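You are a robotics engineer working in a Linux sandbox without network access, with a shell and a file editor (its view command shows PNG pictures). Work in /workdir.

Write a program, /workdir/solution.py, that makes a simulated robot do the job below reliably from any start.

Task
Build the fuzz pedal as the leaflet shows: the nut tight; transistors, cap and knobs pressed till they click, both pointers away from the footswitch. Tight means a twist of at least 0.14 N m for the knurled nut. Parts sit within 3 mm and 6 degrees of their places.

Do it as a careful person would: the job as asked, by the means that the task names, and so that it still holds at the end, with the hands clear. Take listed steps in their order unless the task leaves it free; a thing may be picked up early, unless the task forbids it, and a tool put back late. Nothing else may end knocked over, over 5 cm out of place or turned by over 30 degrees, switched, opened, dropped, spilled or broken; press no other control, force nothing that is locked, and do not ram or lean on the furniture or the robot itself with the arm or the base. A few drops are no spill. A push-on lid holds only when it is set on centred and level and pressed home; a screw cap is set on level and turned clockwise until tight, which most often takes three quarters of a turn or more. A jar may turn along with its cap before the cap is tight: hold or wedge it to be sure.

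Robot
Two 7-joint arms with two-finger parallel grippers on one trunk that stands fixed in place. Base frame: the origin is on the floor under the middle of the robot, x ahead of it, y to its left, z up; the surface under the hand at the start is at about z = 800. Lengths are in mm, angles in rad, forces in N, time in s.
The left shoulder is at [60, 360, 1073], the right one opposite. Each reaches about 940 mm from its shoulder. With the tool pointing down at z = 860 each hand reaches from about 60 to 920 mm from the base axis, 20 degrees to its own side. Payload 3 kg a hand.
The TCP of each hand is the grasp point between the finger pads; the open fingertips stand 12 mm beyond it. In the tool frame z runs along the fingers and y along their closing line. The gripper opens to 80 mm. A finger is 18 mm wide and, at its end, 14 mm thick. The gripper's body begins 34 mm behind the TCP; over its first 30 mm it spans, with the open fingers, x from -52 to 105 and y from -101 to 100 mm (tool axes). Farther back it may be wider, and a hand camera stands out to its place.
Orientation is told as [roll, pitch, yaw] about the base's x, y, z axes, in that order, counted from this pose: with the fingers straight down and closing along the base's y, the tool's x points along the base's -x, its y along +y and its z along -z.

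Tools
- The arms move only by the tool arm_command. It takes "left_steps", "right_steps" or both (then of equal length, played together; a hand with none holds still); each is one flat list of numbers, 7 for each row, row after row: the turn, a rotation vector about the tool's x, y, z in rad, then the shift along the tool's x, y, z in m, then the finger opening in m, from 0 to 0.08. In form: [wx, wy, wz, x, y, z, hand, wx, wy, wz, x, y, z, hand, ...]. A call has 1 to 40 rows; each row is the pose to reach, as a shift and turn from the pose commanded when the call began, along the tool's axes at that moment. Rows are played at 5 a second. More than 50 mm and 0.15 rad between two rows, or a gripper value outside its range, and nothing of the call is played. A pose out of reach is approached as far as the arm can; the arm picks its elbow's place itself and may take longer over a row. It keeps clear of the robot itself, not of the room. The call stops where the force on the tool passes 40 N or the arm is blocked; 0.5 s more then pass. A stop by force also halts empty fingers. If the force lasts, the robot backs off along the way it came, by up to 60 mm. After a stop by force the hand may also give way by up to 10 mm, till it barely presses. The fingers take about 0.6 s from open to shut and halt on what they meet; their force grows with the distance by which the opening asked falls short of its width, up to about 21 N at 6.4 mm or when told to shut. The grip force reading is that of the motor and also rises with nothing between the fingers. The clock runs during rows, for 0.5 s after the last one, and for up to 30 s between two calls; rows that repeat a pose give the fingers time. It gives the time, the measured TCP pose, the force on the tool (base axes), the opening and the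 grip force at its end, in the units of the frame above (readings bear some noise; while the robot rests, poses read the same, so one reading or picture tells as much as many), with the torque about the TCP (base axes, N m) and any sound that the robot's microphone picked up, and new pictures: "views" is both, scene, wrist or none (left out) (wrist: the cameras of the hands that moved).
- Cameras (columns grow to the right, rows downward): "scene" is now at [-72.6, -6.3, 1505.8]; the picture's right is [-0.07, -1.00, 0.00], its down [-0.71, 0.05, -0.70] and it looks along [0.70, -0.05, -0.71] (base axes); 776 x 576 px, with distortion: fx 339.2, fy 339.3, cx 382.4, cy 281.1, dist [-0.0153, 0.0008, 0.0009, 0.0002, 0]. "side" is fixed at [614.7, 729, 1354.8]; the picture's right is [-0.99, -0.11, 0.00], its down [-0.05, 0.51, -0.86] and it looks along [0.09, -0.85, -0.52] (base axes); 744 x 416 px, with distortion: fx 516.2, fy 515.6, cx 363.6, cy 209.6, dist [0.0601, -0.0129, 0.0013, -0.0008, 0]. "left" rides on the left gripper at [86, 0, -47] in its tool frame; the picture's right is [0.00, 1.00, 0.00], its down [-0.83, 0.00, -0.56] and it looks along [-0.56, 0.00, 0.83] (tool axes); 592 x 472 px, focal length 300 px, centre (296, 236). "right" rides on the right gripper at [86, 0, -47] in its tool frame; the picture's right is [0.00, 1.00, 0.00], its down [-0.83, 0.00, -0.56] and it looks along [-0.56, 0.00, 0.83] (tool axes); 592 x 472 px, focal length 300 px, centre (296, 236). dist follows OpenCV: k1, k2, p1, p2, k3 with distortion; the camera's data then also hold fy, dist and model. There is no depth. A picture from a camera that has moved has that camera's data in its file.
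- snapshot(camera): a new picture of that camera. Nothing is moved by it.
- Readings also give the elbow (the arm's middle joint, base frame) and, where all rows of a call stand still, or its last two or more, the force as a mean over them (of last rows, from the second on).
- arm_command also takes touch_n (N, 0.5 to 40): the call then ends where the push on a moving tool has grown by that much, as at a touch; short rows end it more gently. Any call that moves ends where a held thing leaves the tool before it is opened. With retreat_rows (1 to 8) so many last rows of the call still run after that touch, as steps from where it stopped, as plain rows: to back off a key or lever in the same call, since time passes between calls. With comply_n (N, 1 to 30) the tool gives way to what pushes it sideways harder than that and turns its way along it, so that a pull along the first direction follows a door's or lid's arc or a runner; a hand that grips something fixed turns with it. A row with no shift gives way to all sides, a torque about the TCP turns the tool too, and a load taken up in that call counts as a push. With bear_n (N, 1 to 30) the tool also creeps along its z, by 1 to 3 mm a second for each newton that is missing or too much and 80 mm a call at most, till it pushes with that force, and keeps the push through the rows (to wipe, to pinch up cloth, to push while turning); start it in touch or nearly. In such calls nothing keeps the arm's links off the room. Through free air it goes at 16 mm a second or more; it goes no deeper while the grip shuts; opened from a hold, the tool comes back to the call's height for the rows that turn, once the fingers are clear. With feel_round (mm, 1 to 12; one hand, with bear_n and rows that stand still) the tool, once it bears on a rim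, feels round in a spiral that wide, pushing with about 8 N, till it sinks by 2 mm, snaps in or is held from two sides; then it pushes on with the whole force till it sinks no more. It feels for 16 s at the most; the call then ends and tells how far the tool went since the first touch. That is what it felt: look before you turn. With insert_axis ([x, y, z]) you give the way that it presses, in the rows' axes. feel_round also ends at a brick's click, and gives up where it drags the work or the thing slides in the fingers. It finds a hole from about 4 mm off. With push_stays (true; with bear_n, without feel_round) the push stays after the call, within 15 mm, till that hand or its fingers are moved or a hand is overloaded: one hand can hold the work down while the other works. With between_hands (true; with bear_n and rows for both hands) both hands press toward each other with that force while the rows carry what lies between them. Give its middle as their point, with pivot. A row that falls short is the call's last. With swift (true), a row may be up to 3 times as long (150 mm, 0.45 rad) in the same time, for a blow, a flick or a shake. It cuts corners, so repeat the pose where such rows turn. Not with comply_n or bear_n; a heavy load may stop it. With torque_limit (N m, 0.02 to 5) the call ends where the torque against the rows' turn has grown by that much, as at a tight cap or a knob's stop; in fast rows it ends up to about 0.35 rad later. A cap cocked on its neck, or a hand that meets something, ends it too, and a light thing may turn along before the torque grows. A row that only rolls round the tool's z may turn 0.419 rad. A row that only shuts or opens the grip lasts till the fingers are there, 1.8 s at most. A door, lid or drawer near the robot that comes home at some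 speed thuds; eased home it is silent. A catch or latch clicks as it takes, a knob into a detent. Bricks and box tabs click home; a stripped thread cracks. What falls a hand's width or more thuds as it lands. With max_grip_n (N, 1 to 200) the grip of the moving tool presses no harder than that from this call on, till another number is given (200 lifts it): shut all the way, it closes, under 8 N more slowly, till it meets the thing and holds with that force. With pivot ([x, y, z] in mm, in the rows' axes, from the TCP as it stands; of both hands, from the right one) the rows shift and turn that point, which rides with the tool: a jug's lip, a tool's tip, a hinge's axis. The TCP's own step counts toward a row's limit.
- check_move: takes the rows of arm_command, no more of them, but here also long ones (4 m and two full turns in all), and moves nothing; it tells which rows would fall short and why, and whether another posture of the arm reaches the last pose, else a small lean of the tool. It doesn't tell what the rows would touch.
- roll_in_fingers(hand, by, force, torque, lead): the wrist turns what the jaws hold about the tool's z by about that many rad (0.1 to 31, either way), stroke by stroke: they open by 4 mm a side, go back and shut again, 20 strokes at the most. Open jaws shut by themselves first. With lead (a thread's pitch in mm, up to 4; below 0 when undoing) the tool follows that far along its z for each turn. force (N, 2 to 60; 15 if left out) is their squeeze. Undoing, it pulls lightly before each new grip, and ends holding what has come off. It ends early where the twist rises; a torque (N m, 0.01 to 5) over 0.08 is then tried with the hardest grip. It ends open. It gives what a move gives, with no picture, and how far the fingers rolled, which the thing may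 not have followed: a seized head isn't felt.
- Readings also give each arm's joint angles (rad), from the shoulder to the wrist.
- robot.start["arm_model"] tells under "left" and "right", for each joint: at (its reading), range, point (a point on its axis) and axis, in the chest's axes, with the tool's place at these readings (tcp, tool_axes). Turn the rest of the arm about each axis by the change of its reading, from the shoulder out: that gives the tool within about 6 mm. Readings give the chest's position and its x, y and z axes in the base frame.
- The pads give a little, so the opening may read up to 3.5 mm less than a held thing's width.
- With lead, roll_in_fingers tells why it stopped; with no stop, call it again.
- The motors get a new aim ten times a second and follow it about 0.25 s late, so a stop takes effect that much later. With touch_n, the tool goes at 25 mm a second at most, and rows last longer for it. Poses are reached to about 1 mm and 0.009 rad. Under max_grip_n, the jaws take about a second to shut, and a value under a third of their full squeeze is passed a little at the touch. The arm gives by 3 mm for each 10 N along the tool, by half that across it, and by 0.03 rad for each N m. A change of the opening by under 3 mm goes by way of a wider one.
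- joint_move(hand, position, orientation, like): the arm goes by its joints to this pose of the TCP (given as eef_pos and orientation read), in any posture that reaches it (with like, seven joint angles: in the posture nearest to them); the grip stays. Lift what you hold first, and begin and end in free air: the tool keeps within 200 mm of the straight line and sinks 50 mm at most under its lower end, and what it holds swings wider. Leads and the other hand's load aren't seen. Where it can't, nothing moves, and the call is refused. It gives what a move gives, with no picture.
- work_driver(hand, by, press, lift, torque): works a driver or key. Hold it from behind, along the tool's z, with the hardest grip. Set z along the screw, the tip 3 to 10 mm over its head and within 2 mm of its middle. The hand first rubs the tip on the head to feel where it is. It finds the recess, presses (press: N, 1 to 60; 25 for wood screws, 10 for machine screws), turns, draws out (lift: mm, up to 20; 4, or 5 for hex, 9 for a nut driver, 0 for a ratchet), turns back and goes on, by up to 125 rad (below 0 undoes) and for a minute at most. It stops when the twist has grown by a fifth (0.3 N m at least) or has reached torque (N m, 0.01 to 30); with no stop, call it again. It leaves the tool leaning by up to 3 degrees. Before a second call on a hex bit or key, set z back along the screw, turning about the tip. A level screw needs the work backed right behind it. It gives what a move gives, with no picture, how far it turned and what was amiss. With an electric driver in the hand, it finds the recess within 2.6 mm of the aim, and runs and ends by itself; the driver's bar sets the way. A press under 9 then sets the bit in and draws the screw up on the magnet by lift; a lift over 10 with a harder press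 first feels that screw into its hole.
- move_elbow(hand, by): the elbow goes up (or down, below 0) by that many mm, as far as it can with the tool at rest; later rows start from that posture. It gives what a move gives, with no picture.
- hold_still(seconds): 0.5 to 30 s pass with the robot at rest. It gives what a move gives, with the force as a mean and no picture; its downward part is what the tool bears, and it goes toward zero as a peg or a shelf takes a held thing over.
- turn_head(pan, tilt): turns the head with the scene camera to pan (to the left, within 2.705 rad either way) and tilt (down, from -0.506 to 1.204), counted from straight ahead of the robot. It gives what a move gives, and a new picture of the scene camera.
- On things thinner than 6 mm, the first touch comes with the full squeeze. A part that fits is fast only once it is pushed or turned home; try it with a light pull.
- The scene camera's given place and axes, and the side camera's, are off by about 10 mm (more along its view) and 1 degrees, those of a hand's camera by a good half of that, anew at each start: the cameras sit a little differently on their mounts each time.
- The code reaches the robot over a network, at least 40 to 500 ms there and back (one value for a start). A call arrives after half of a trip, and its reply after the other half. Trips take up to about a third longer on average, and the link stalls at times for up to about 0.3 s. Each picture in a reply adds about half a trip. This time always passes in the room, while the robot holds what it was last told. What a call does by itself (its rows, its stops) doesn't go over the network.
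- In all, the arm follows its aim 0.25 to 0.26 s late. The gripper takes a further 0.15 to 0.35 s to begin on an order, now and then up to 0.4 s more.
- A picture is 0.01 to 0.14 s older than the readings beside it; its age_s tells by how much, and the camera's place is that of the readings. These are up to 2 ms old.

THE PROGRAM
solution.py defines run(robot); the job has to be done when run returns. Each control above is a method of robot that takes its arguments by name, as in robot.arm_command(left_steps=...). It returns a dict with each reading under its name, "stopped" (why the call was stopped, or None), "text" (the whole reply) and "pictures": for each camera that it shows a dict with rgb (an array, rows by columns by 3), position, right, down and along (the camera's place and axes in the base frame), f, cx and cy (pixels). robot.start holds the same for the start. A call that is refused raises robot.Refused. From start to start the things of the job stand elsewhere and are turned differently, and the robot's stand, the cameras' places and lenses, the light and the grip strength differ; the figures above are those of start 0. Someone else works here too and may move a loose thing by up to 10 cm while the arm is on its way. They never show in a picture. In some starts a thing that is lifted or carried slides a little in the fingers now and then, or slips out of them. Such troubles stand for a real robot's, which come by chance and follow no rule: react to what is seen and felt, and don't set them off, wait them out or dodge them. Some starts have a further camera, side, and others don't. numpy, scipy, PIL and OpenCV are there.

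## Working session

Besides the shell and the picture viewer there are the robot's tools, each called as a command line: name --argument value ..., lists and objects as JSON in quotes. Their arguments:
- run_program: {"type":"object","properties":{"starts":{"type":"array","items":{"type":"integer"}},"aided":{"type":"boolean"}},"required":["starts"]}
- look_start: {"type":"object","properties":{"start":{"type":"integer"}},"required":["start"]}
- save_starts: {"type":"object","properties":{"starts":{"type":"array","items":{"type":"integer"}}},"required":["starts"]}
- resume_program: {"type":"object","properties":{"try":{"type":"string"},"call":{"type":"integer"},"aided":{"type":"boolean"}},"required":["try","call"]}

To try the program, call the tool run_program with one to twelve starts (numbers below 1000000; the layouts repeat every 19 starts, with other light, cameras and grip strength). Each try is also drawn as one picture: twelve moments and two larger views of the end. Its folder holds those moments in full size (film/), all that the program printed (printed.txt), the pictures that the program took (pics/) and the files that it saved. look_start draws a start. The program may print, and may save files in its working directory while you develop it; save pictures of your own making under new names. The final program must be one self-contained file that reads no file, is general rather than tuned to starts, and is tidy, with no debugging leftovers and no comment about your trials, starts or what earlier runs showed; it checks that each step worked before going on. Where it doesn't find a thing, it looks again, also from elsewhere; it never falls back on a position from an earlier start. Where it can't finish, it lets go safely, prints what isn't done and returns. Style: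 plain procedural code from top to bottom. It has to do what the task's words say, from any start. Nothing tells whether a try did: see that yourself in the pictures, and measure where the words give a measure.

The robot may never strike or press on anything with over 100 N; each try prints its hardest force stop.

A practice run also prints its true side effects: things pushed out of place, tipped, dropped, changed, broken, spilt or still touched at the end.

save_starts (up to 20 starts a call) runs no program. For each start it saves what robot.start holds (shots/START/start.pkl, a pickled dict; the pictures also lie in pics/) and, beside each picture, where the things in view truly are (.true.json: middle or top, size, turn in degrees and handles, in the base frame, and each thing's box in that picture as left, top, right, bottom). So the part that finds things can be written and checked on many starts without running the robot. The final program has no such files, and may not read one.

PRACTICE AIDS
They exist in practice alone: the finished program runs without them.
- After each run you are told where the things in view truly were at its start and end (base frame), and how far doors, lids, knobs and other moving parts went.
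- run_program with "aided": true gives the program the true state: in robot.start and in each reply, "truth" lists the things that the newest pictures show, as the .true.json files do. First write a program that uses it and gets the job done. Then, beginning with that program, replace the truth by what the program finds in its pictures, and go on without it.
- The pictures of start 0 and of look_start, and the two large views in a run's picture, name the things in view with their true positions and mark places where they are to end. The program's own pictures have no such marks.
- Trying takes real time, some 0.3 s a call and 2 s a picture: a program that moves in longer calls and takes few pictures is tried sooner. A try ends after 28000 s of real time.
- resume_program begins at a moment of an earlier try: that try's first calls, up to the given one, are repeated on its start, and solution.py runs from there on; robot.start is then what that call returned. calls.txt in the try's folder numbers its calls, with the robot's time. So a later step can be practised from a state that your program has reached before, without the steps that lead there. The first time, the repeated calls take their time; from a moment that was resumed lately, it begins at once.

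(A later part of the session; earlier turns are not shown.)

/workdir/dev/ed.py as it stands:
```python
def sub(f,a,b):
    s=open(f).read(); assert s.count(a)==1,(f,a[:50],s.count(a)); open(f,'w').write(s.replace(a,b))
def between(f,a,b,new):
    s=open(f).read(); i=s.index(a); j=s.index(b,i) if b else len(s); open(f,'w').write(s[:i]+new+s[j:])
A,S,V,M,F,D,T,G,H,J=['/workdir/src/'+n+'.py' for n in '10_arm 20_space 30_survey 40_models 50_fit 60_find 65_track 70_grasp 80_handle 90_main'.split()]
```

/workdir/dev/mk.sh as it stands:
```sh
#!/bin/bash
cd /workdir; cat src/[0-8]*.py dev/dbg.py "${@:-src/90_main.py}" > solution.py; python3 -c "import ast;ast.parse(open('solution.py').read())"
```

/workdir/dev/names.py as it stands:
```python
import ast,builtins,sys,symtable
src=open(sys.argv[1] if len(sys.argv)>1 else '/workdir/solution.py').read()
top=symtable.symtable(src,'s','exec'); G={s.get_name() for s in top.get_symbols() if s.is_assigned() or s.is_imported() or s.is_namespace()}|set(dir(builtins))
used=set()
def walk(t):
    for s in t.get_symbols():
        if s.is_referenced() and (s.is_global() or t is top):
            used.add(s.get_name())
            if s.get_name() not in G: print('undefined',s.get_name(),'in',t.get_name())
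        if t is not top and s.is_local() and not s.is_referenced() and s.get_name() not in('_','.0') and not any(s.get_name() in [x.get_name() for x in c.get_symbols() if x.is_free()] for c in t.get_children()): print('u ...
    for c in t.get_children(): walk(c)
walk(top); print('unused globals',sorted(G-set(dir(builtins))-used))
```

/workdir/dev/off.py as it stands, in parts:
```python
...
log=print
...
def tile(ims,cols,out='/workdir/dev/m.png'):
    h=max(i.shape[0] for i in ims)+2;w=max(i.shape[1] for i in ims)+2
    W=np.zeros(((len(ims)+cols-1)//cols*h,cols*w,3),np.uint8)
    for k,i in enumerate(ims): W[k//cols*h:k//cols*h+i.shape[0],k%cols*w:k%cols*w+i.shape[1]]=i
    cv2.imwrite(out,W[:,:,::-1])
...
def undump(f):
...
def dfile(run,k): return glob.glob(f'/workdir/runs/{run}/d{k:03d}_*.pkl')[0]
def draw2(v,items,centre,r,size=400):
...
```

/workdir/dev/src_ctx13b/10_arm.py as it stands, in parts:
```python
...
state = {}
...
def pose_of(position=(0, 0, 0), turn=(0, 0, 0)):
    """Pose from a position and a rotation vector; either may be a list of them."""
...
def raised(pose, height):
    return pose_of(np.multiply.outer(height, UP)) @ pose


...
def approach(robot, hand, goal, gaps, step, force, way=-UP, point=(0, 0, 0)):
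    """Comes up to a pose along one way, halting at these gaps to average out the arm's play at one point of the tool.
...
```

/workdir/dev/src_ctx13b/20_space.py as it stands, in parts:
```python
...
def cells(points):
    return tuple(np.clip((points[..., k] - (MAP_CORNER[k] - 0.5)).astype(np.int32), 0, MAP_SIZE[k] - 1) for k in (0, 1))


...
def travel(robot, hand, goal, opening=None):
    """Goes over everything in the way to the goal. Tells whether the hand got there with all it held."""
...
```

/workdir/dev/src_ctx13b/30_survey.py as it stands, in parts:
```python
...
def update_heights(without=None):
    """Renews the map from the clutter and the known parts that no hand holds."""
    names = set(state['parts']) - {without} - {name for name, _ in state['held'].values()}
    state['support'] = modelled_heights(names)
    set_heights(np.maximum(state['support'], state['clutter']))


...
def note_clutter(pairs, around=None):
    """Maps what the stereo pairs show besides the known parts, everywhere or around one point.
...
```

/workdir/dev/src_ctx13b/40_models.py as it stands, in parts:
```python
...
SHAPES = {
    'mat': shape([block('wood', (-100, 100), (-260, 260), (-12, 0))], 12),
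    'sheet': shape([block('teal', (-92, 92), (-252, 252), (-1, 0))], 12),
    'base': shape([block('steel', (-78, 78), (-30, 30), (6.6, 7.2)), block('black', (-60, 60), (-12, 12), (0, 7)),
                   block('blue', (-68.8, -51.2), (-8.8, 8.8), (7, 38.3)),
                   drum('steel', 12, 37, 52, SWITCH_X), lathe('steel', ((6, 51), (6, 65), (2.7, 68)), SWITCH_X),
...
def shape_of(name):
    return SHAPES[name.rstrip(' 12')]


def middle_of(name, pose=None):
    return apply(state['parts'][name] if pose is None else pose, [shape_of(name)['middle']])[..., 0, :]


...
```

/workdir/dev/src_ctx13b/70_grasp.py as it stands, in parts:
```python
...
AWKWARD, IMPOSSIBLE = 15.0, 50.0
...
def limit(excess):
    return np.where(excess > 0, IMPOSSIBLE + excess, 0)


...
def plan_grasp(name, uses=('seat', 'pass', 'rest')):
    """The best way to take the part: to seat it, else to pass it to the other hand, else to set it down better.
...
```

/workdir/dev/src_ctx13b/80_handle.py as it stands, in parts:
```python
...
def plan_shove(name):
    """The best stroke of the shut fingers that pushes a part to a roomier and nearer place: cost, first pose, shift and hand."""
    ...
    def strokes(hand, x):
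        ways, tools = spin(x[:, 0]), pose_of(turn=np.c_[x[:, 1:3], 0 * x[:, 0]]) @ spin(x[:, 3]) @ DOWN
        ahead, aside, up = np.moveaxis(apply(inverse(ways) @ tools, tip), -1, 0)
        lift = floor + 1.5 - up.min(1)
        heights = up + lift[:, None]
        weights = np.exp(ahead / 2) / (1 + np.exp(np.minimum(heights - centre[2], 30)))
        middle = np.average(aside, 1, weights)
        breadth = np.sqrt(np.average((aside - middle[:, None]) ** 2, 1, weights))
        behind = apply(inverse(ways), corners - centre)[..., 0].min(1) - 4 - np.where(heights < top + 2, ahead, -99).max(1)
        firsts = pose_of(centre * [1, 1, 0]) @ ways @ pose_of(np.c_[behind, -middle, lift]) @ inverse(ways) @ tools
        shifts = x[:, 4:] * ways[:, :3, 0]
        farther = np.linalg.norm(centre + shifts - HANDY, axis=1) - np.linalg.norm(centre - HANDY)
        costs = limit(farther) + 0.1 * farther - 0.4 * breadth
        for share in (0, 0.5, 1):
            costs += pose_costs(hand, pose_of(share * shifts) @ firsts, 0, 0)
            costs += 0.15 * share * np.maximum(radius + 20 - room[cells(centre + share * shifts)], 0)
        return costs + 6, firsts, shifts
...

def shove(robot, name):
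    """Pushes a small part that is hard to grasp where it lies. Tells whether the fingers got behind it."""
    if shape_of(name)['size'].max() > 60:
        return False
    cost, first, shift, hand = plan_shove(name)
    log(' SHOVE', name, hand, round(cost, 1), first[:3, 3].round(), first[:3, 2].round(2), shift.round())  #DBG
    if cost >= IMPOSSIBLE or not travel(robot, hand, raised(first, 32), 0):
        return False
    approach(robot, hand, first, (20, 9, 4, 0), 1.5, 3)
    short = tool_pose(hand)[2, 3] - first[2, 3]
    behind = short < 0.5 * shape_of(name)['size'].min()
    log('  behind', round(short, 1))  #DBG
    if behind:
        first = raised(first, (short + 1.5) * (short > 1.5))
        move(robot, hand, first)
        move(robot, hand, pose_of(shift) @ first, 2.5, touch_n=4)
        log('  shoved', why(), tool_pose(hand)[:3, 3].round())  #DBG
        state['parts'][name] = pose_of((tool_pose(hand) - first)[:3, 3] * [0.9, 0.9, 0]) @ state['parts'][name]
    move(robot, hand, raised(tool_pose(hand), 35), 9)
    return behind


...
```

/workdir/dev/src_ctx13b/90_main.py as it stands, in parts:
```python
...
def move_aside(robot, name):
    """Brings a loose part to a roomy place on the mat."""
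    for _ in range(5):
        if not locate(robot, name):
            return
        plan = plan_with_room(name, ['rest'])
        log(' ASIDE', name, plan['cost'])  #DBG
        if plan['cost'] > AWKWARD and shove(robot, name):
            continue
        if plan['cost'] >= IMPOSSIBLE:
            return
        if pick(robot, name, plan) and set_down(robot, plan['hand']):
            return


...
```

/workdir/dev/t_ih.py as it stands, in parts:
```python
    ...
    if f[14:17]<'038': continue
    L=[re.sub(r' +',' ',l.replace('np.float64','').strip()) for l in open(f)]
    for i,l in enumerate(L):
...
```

```bash
cd /workdir && ls runs/046_start337 | grep "locate_battery" | head -4; for d in runs/038_start223 runs/039_start242 runs/041_start261; do grep -A7 "plan battery" $d/log.txt | grep -v "dump\|elbow" | sed 's/np.float64//g; s/  */ /g' | cut -c1-110 | head -7; done; cat > dev/t_b14.py <<'E'
exec(open('/workdir/dev/off.py').read())
np.set_printoptions(suppress=True,precision=2,linewidth=200)
ims=[]
for run in ('046_start337','039_start242'):
    f=sorted(glob.glob(f'/workdir/runs/{run}/d*locate_battery.pkl'))[0]
    d=undump(f); name=d['name']; state['parts'][name]=pose=d['pose']; c=middle_of(name); note_clutter(d['pairs'],c)
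    ims+=[draw2(v,[],c,85,400) for v in d['views'][::2]]
    r,k=cells(c); H=state['heights'][0][r-100:r+100,k-100:k+100]
    im=cv2.applyColorMap(np.uint8(np.clip((H-797)/50,0,1)*255),cv2.COLORMAP_TURBO)[::-1,::-1,::-1]
    ims.append(cv2.resize(np.ascontiguousarray(im),(400,400),interpolation=cv2.INTER_NEAREST))
tile(ims,3)
E
OMP_NUM_THREADS=1 python3 dev/t_b14.py
```

```text
d020_locate_battery.pkl
d021_locate_battery.pkl
d023_locate_battery.pkl
d025_locate_battery.pkl
673 plan battery ('right', 'rest', 24.6, 25.6, 45, 46)
673 SHOVE battery right 10.9 [889. -96. 821.] [ 0.6 -0.13 -0.79] [ 2. 22. 0.]
731 over battery [ 0.76 0.76 181.18] 0.87
736 down None 1.41
741 grip right 25.6 25.8 38.5
743 set down battery [ -38.58 -166.25 1.85 0.68] 1.3 8
764 STEP fit_part battery 1
612 plan battery ('right', 'rest', 24.6, 25.6, 45, 47)
612 SHOVE battery right 12.4 [888. -95. 821.] [ 0.56 -0.12 -0.82] [ 2. 22. 0.]
652 behind 0.9
656 shoved stopped in row 10 TOUCH [891. -74. 822.]
657 STEP fit_part battery 1
677 locate battery [901.2 -32.6 807.9] tilt 0 yaw -105.7 [ 0.72 0.76 762.14] off [ 3. -1.1 0. ] 
--
689 plan battery ('right', 'rest', 25.9, 25.6, 47, 48)
689 SHOVE battery right 177.0 [887. -96. 817.] [ 0.58 -0.11 -0.81] [ 2. 22. 0.]
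716 over battery [ 0.61 0.77 158.29 0. ] 0.47
721 down None [-0.5, -0.3, -0.1] 1.07
725 grip right 25.6 26.2 24.3
727 set down battery [ -37.87 -159.18 1.97 0.68] 1.3 8
747 STEP fit_part battery 1
```

View /workdir/dev/m.png

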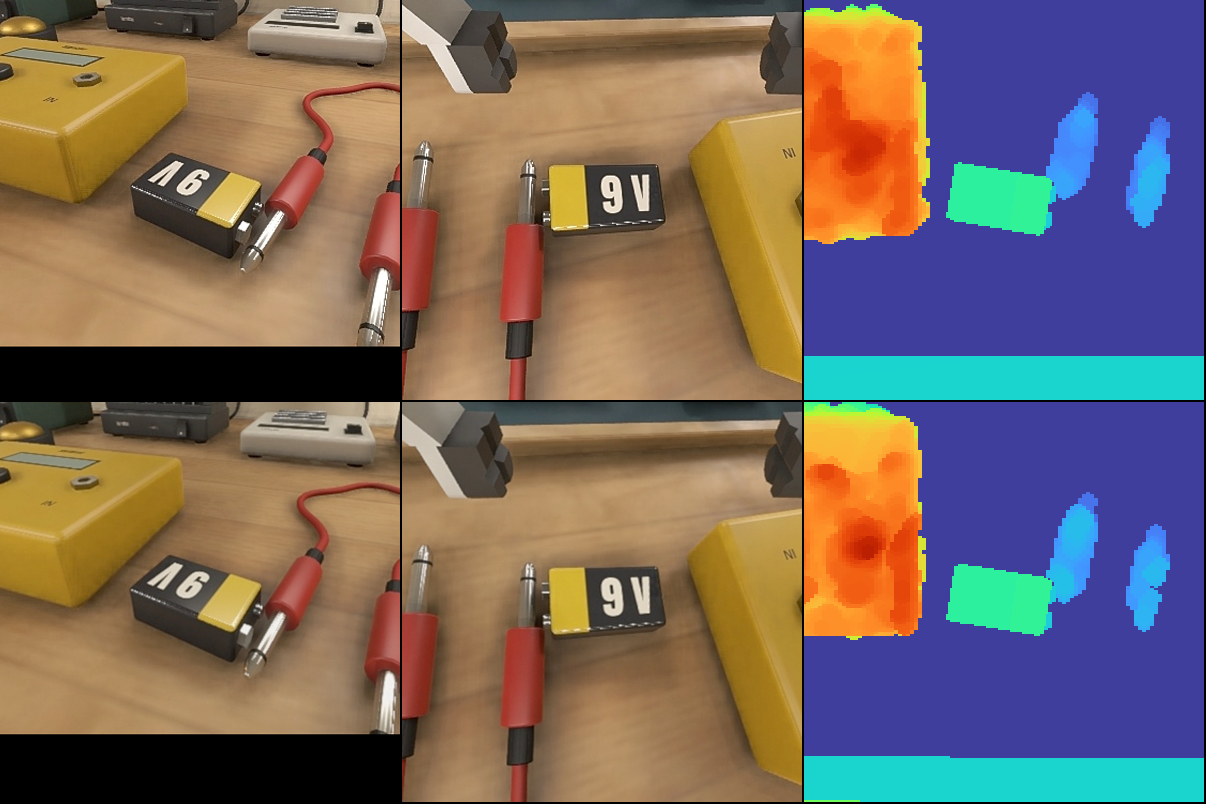

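```bash
cd /workdir && python3 - <<'E'
exec(open('/workdir/dev/ed.py').read())
sub(H,'''        costs = limit(farther) + 0.1 * farther - 0.4 * breadth
''','''        barred = state['heights'][0][cells(corners[::len(corners) // 60 + 1] + shifts[:, None])].max(1) - floor - 20
        costs = limit(np.maximum(farther, barred)) + 0.1 * farther - 0.4 * breadth
''')
between(H,'def shove(robot, name):','    approach(robot, hand, first, (20, 9, 4, 0), 1.5, 3)','''def cost_if_shifted(name, shift):
    """What the best grasp would cost if the part lay that far from its place."""
    pose = state['parts'][name]
    state['parts'][name] = pose_of(shift) @ pose
    cost = plan_grasp(name)['cost']
    state['parts'][name] = pose
    update_heights()
    return cost


def shove(robot, name, plan):
    """Pushes a small part that is hard to grasp where it lies, if that promises to help. Tells whether it was pushed."""
    if plan['cost'] < AWKWARD or shape_of(name)['size'].max() > 60:
        return False
    cost, first, shift, hand = plan_shove(name)
    log(' SHOVE', name, hand, round(cost, 1), first[:3, 3].round(), first[:3, 2].round(2), shift.round())  #DBG
    helps = cost < IMPOSSIBLE and (plan['cost'] >= IMPOSSIBLE or cost_if_shifted(name, shift) < plan['cost'] - 5)
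    if not helps or not travel(robot, hand, raised(first, 32), 0):
        return False
''')
s=open(J).read(); assert s.count("if plan['cost'] > AWKWARD and shove(robot, name):")==2
open(J,'w').write(s.replace("if plan['cost'] > AWKWARD and shove(robot, name):","if shove(robot, name, plan):"))
E
cat > dev/t_shv.py <<'E'
exec(open('/workdir/dev/off.py').read())
np.set_printoptions(suppress=True,precision=2)
print({k:len(m['corners']) for k,m in SHAPES.items()})
jobs=[]
for f in sorted(glob.glob('/workdir/runs/0[34]*/log.txt')):
    if f[14:17]<'038': continue
    run=f.split('/')[3]; k=None; n=0
    for l in open(f):
        if 'dump' in l and 'locate' in l: k=int(l.split()[2])
        if 'SHOVE' in l and n<3: n+=1; jobs.append((run,k))
for run,k in jobs[int(sys.argv[1])::2]:
    d=undump(dfile(run,k)); name=d['name']; state['parts'][name]=pose=d['pose']; state['misses']=[]; c=middle_of(name); note_clutter(d['pairs'],c)
    p=plan_grasp(name); cost,first,shift,hand=plan_shove(name)
    print(run,k,name,c.round(),'grasp',round(p['cost'],1),'shove',round(cost,1),shift.round(),'then',round(cost_if_shifted(name,shift),1),flush=True)
E
export OMP_NUM_THREADS=1; (timeout 500 python3 dev/t_shv.py 0 > /tmp/a.txt 2>&1 & timeout 500 python3 dev/t_shv.py 1 > /tmp/b.txt 2>&1; wait); sort -u /tmp/a.txt /tmp/b.txt
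```

```text
038_start220 52 blue knob [789.  79. 807.] grasp 14.3 shove 4.1 [-43.  -2.   0.] then 14.8
038_start220 55 blue knob [789.  79. 807.] grasp 14.6 shove 159.5 [-43.  -4.   0.] then 14.9
038_start220 62 blue knob [789.  79. 808.] grasp 14.7 shove 5.7 [-44.  -9.   0.] then 14.9
038_start223 21 battery [896. -51. 808.] grasp 24.9 shove 65.6 [-41.  12.   0.] then 6.1
039_start230 25 transistor 2 [981. 108. 810.] grasp 50.0 shove 271.0 [-34. -43.   0.] then 50.0
039_start233 54 transistor 2 [ 852. -249.  802.] grasp 50.0 shove 324.5 [-16. -15.   0.] then 50.0
039_start242 20 battery [895. -51. 808.] grasp 24.5 shove 65.6 [-41.  15.   0.] then 4.9
039_start242 21 battery [901. -33. 808.] grasp 22.6 shove 75.7 [-52.  18.   0.] then 2.0
039_start242 23 battery [902. -32. 808.] grasp 50.0 shove 79.0 [19. 11.  0.] then 50.0
040_start230 18 transistor 2 [ 942. -172.  805.] grasp 10.6 shove 5.0 [-5. 32.  0.] then 11.1
040_start232 20 battery [ 907. -210.  807.] grasp 14.8 shove 82.5 [  8. -20.   0.] then 50.0
040_start249 20 transistor 2 [ 962. -174.  805.] grasp 50.0 shove 142.2 [-50.  19.   0.] then 8.0
040_start249 23 transistor 2 [ 962. -174.  805.] grasp 50.0 shove 127.2 [-24.  50.   0.] then 50.0
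040_start249 26 transistor 2 [ 962. -174.  805.] grasp 50.0 shove 126.3 [-22.  49.   0.] then 50.0
041_start261 29 battery [896. -50. 806.] grasp 26.2 shove 181.1 [-39.  14.   0.] then 6.4
041_start261 5 transistor 1 [ 877. -175.  804.] grasp 15.1 shove 212.3 [-12. -19.   0.] then 9.6
041_start268 24 transistor 2 [ 953. -188.  805.] grasp 13.2 shove 6.5 [-12.  47.   0.] then 14.1
041_start287 17 transistor 2 [ 975. -184.  805.] grasp 50.0 shove 158.2 [-50.  23.   0.] then 9.1
041_start287 20 transistor 2 [ 975. -184.  805.] grasp 50.0 shove 158.2 [-49.  22.   0.] then 9.0
041_start287 23 transistor 2 [ 975. -184.  805.] grasp 50.0 shove 158.8 [-52.  19.   0.] then 8.9
043_start308 19 transistor 1 [774.   7. 832.] grasp 15.7 shove 6.0 [-41.   6.   0.] then 3.6
046_start319 16 battery [919. -82. 815.] grasp 15.1 shove 72.2 [  6. -21.   0.] then 17.3
046_start319 17 battery [925. -68. 814.] grasp 18.3 shove 74.4 [12. 18.  0.] then 50.0
046_start319 20 battery [925. -68. 814.] grasp 50.0 shove 73.8 [12. 19.  0.] then 50.0
046_start337 20 battery [896. -51. 808.] grasp 25.2 shove 65.0 [-36.   6.   0.] then 6.2
046_start337 21 battery [900. -35. 808.] grasp 17.8 shove 78.7 [18. 12.  0.] then 50.0
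046_start337 23 battery [900. -30. 808.] grasp 26.5 shove 76.4 [-49.  24.   0.] then 2.2
{'mat': 8, 'sheet': 8, 'base': 504, 'board': 632, 'cover': 152, 'battery': 32, 'transistor': 168, 'nut': 96, 'cap': 144, 'cream knob': 152, 'blue knob': 152, 'base and cover': 656}
```

```bash
cd /workdir && W=140 dev/A 046_start319 | grep -v "meeting\|offered\|taking" | head -44; for d in runs/0[34]*_start*; do s=${d##*start}; if [ $((s%19)) = 15 ] && [ -f $d/log.txt ]; then echo == $d; grep -A5 "plan battery" $d/log.txt | grep  "plan\|grip" | sed 's/np.float64//g; s/  */ /g' | cut -c1-125 | head -3; fi; done
```

```text
== 046_start319
475 plan battery ('right', 'rest', 15.2, 25.6, 43, 43)
475 SHOVE battery right 13.0 [ 907. -127. 818.] [ 0.73 -0.29 -0.63] [ 4. 22. 0.]
497 behind 0.4
500 shoved None [ 910. -106. 818.]
501 STEP fit_part battery 1
517 locate battery [924.9 -68.1 813.5] tilt 12 yaw -117.9 [ 0.71 0.65 599.07] off [ 3.5 -4.6 -1.8]
543 NO PLAN battery 50.0
543 plan battery False
543 SHOVE battery right 67.8 [ 899. -107. 818.] [ 0.66 -0.15 -0.74] [11. 19. 0.]
543 STEP fit_part battery 2
700 plan battery ('right', 'rest', 17.9, 25.6, 45, 47)
700 SHOVE battery right 74.9 [903. -26. 820.] [ 0.67 0.26 -0.69] [ 9. -20. 0.]
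731 set down battery [-33.02 100.34 -3.45 0.75] 1.2 9
752 STEP fit_part battery 3
772 locate battery [696.7 146.1 819.9] tilt 0 yaw 162.4 [ 0.64 0.78 740.32] off [ 0.3 -0.2 -5.1]
803 DROP battery [697. 147. 873.] 0.1
803 travel left stopped in row 2 (left hand): the held thing left the tool; the commanded pose is now the 164.6 [688. 50. 857.] [697. 148. 8
803 STEP fit_part battery 4
1190 assembly 0.71 [ 0.1 -2. 0.1] [715.9 48.1 812. ] -1.9 1
1203 plan cap ('right', 'rest', 5.7, 22, 36, 7)
1222 HIDDEN cap
1233 set down cap [-46.74 -87.84 2.2 -0.32] 0.8 16
1247 STEP fit_part cap 1
1372 in hand [ 0.13 0. -0.58] [-0.2 1.2 7. ] [0.48 0.29 0.31 0.68 0.42] 18.3 [770.3 61.5 890.1]
1408 plan blue knob ('right', 'rest', 8.8, 19.8, 31, 20)
1442 set down blue knob [-45.66 -88.78 -1.68 0.85] 2.5 62
1452 DROP blue knob [693. -27. 894.] 0.0
1452 travel right stopped in row 40 (right hand): the held thing left the tool; the commanded pose is now th 67.0 [670. -38. 868.] [689. -30
1454 STEP fit_part blue knob 1
1498 plan blue knob ('right', 'rest', 9.8, 16.8, 30, 18)
1513 over blue knob [ 0.78 0.92 101.95 0. ] 2.04
1513 STEP fit_part blue knob 2
1551 plan blue knob ('left', 'rest', 10.1, 21.6, 36, 4)
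1565 HIDDEN blue knob
1572 GROUND stopped in row 8 (TOUCH [-0.5, -0.4, 0.3] [ 0. 0.4 -1. ] 811.8
1575 grip left 21.6 17.0 25.7
1576 risen base 0.76 0.34
1576 risen board 0.0 0.0
1576 risen cover 0.39 0.36
1579 set down blue knob [-45.69 -88.85 -2.84 0.85] 4.1 75
1593 STEP fit_part blue knob 3
1619 locate blue knob [673.5 -42.6 821.6] tilt 95 yaw 141.5 [ 0.72 0.92 443.51] off [ 2.5 -0.5 -5.7]
1640 plan blue knob ('right', 'rest', 5.9, 19.8, 34, 22)
== runs/036_start205
490 plan battery ('right', 'rest', 8.6, 25.6, 45, 36)
512 grip right 25.6 26.2 21.3
569 plan battery ('left', 'seat', 0.4, 48.3, 62, 6)
== runs/039_start243
879 plan battery ('right', 'rest', 14.6, 25.6, 44, 43)
914 grip right 25.6 26.1 22.5
970 plan battery ('left', 'seat', 0.3, 48.3, 62, 2)
== runs/046_start319
475 plan battery ('right', 'rest', 15.2, 25.6, 43, 43)
543 plan battery False
700 plan battery ('right', 'rest', 17.9, 25.6, 45, 47)
```

```bash
cd /workdir && dev/mk.sh; python3 dev/names.py | grep undefined
```

```text
(no output)
```

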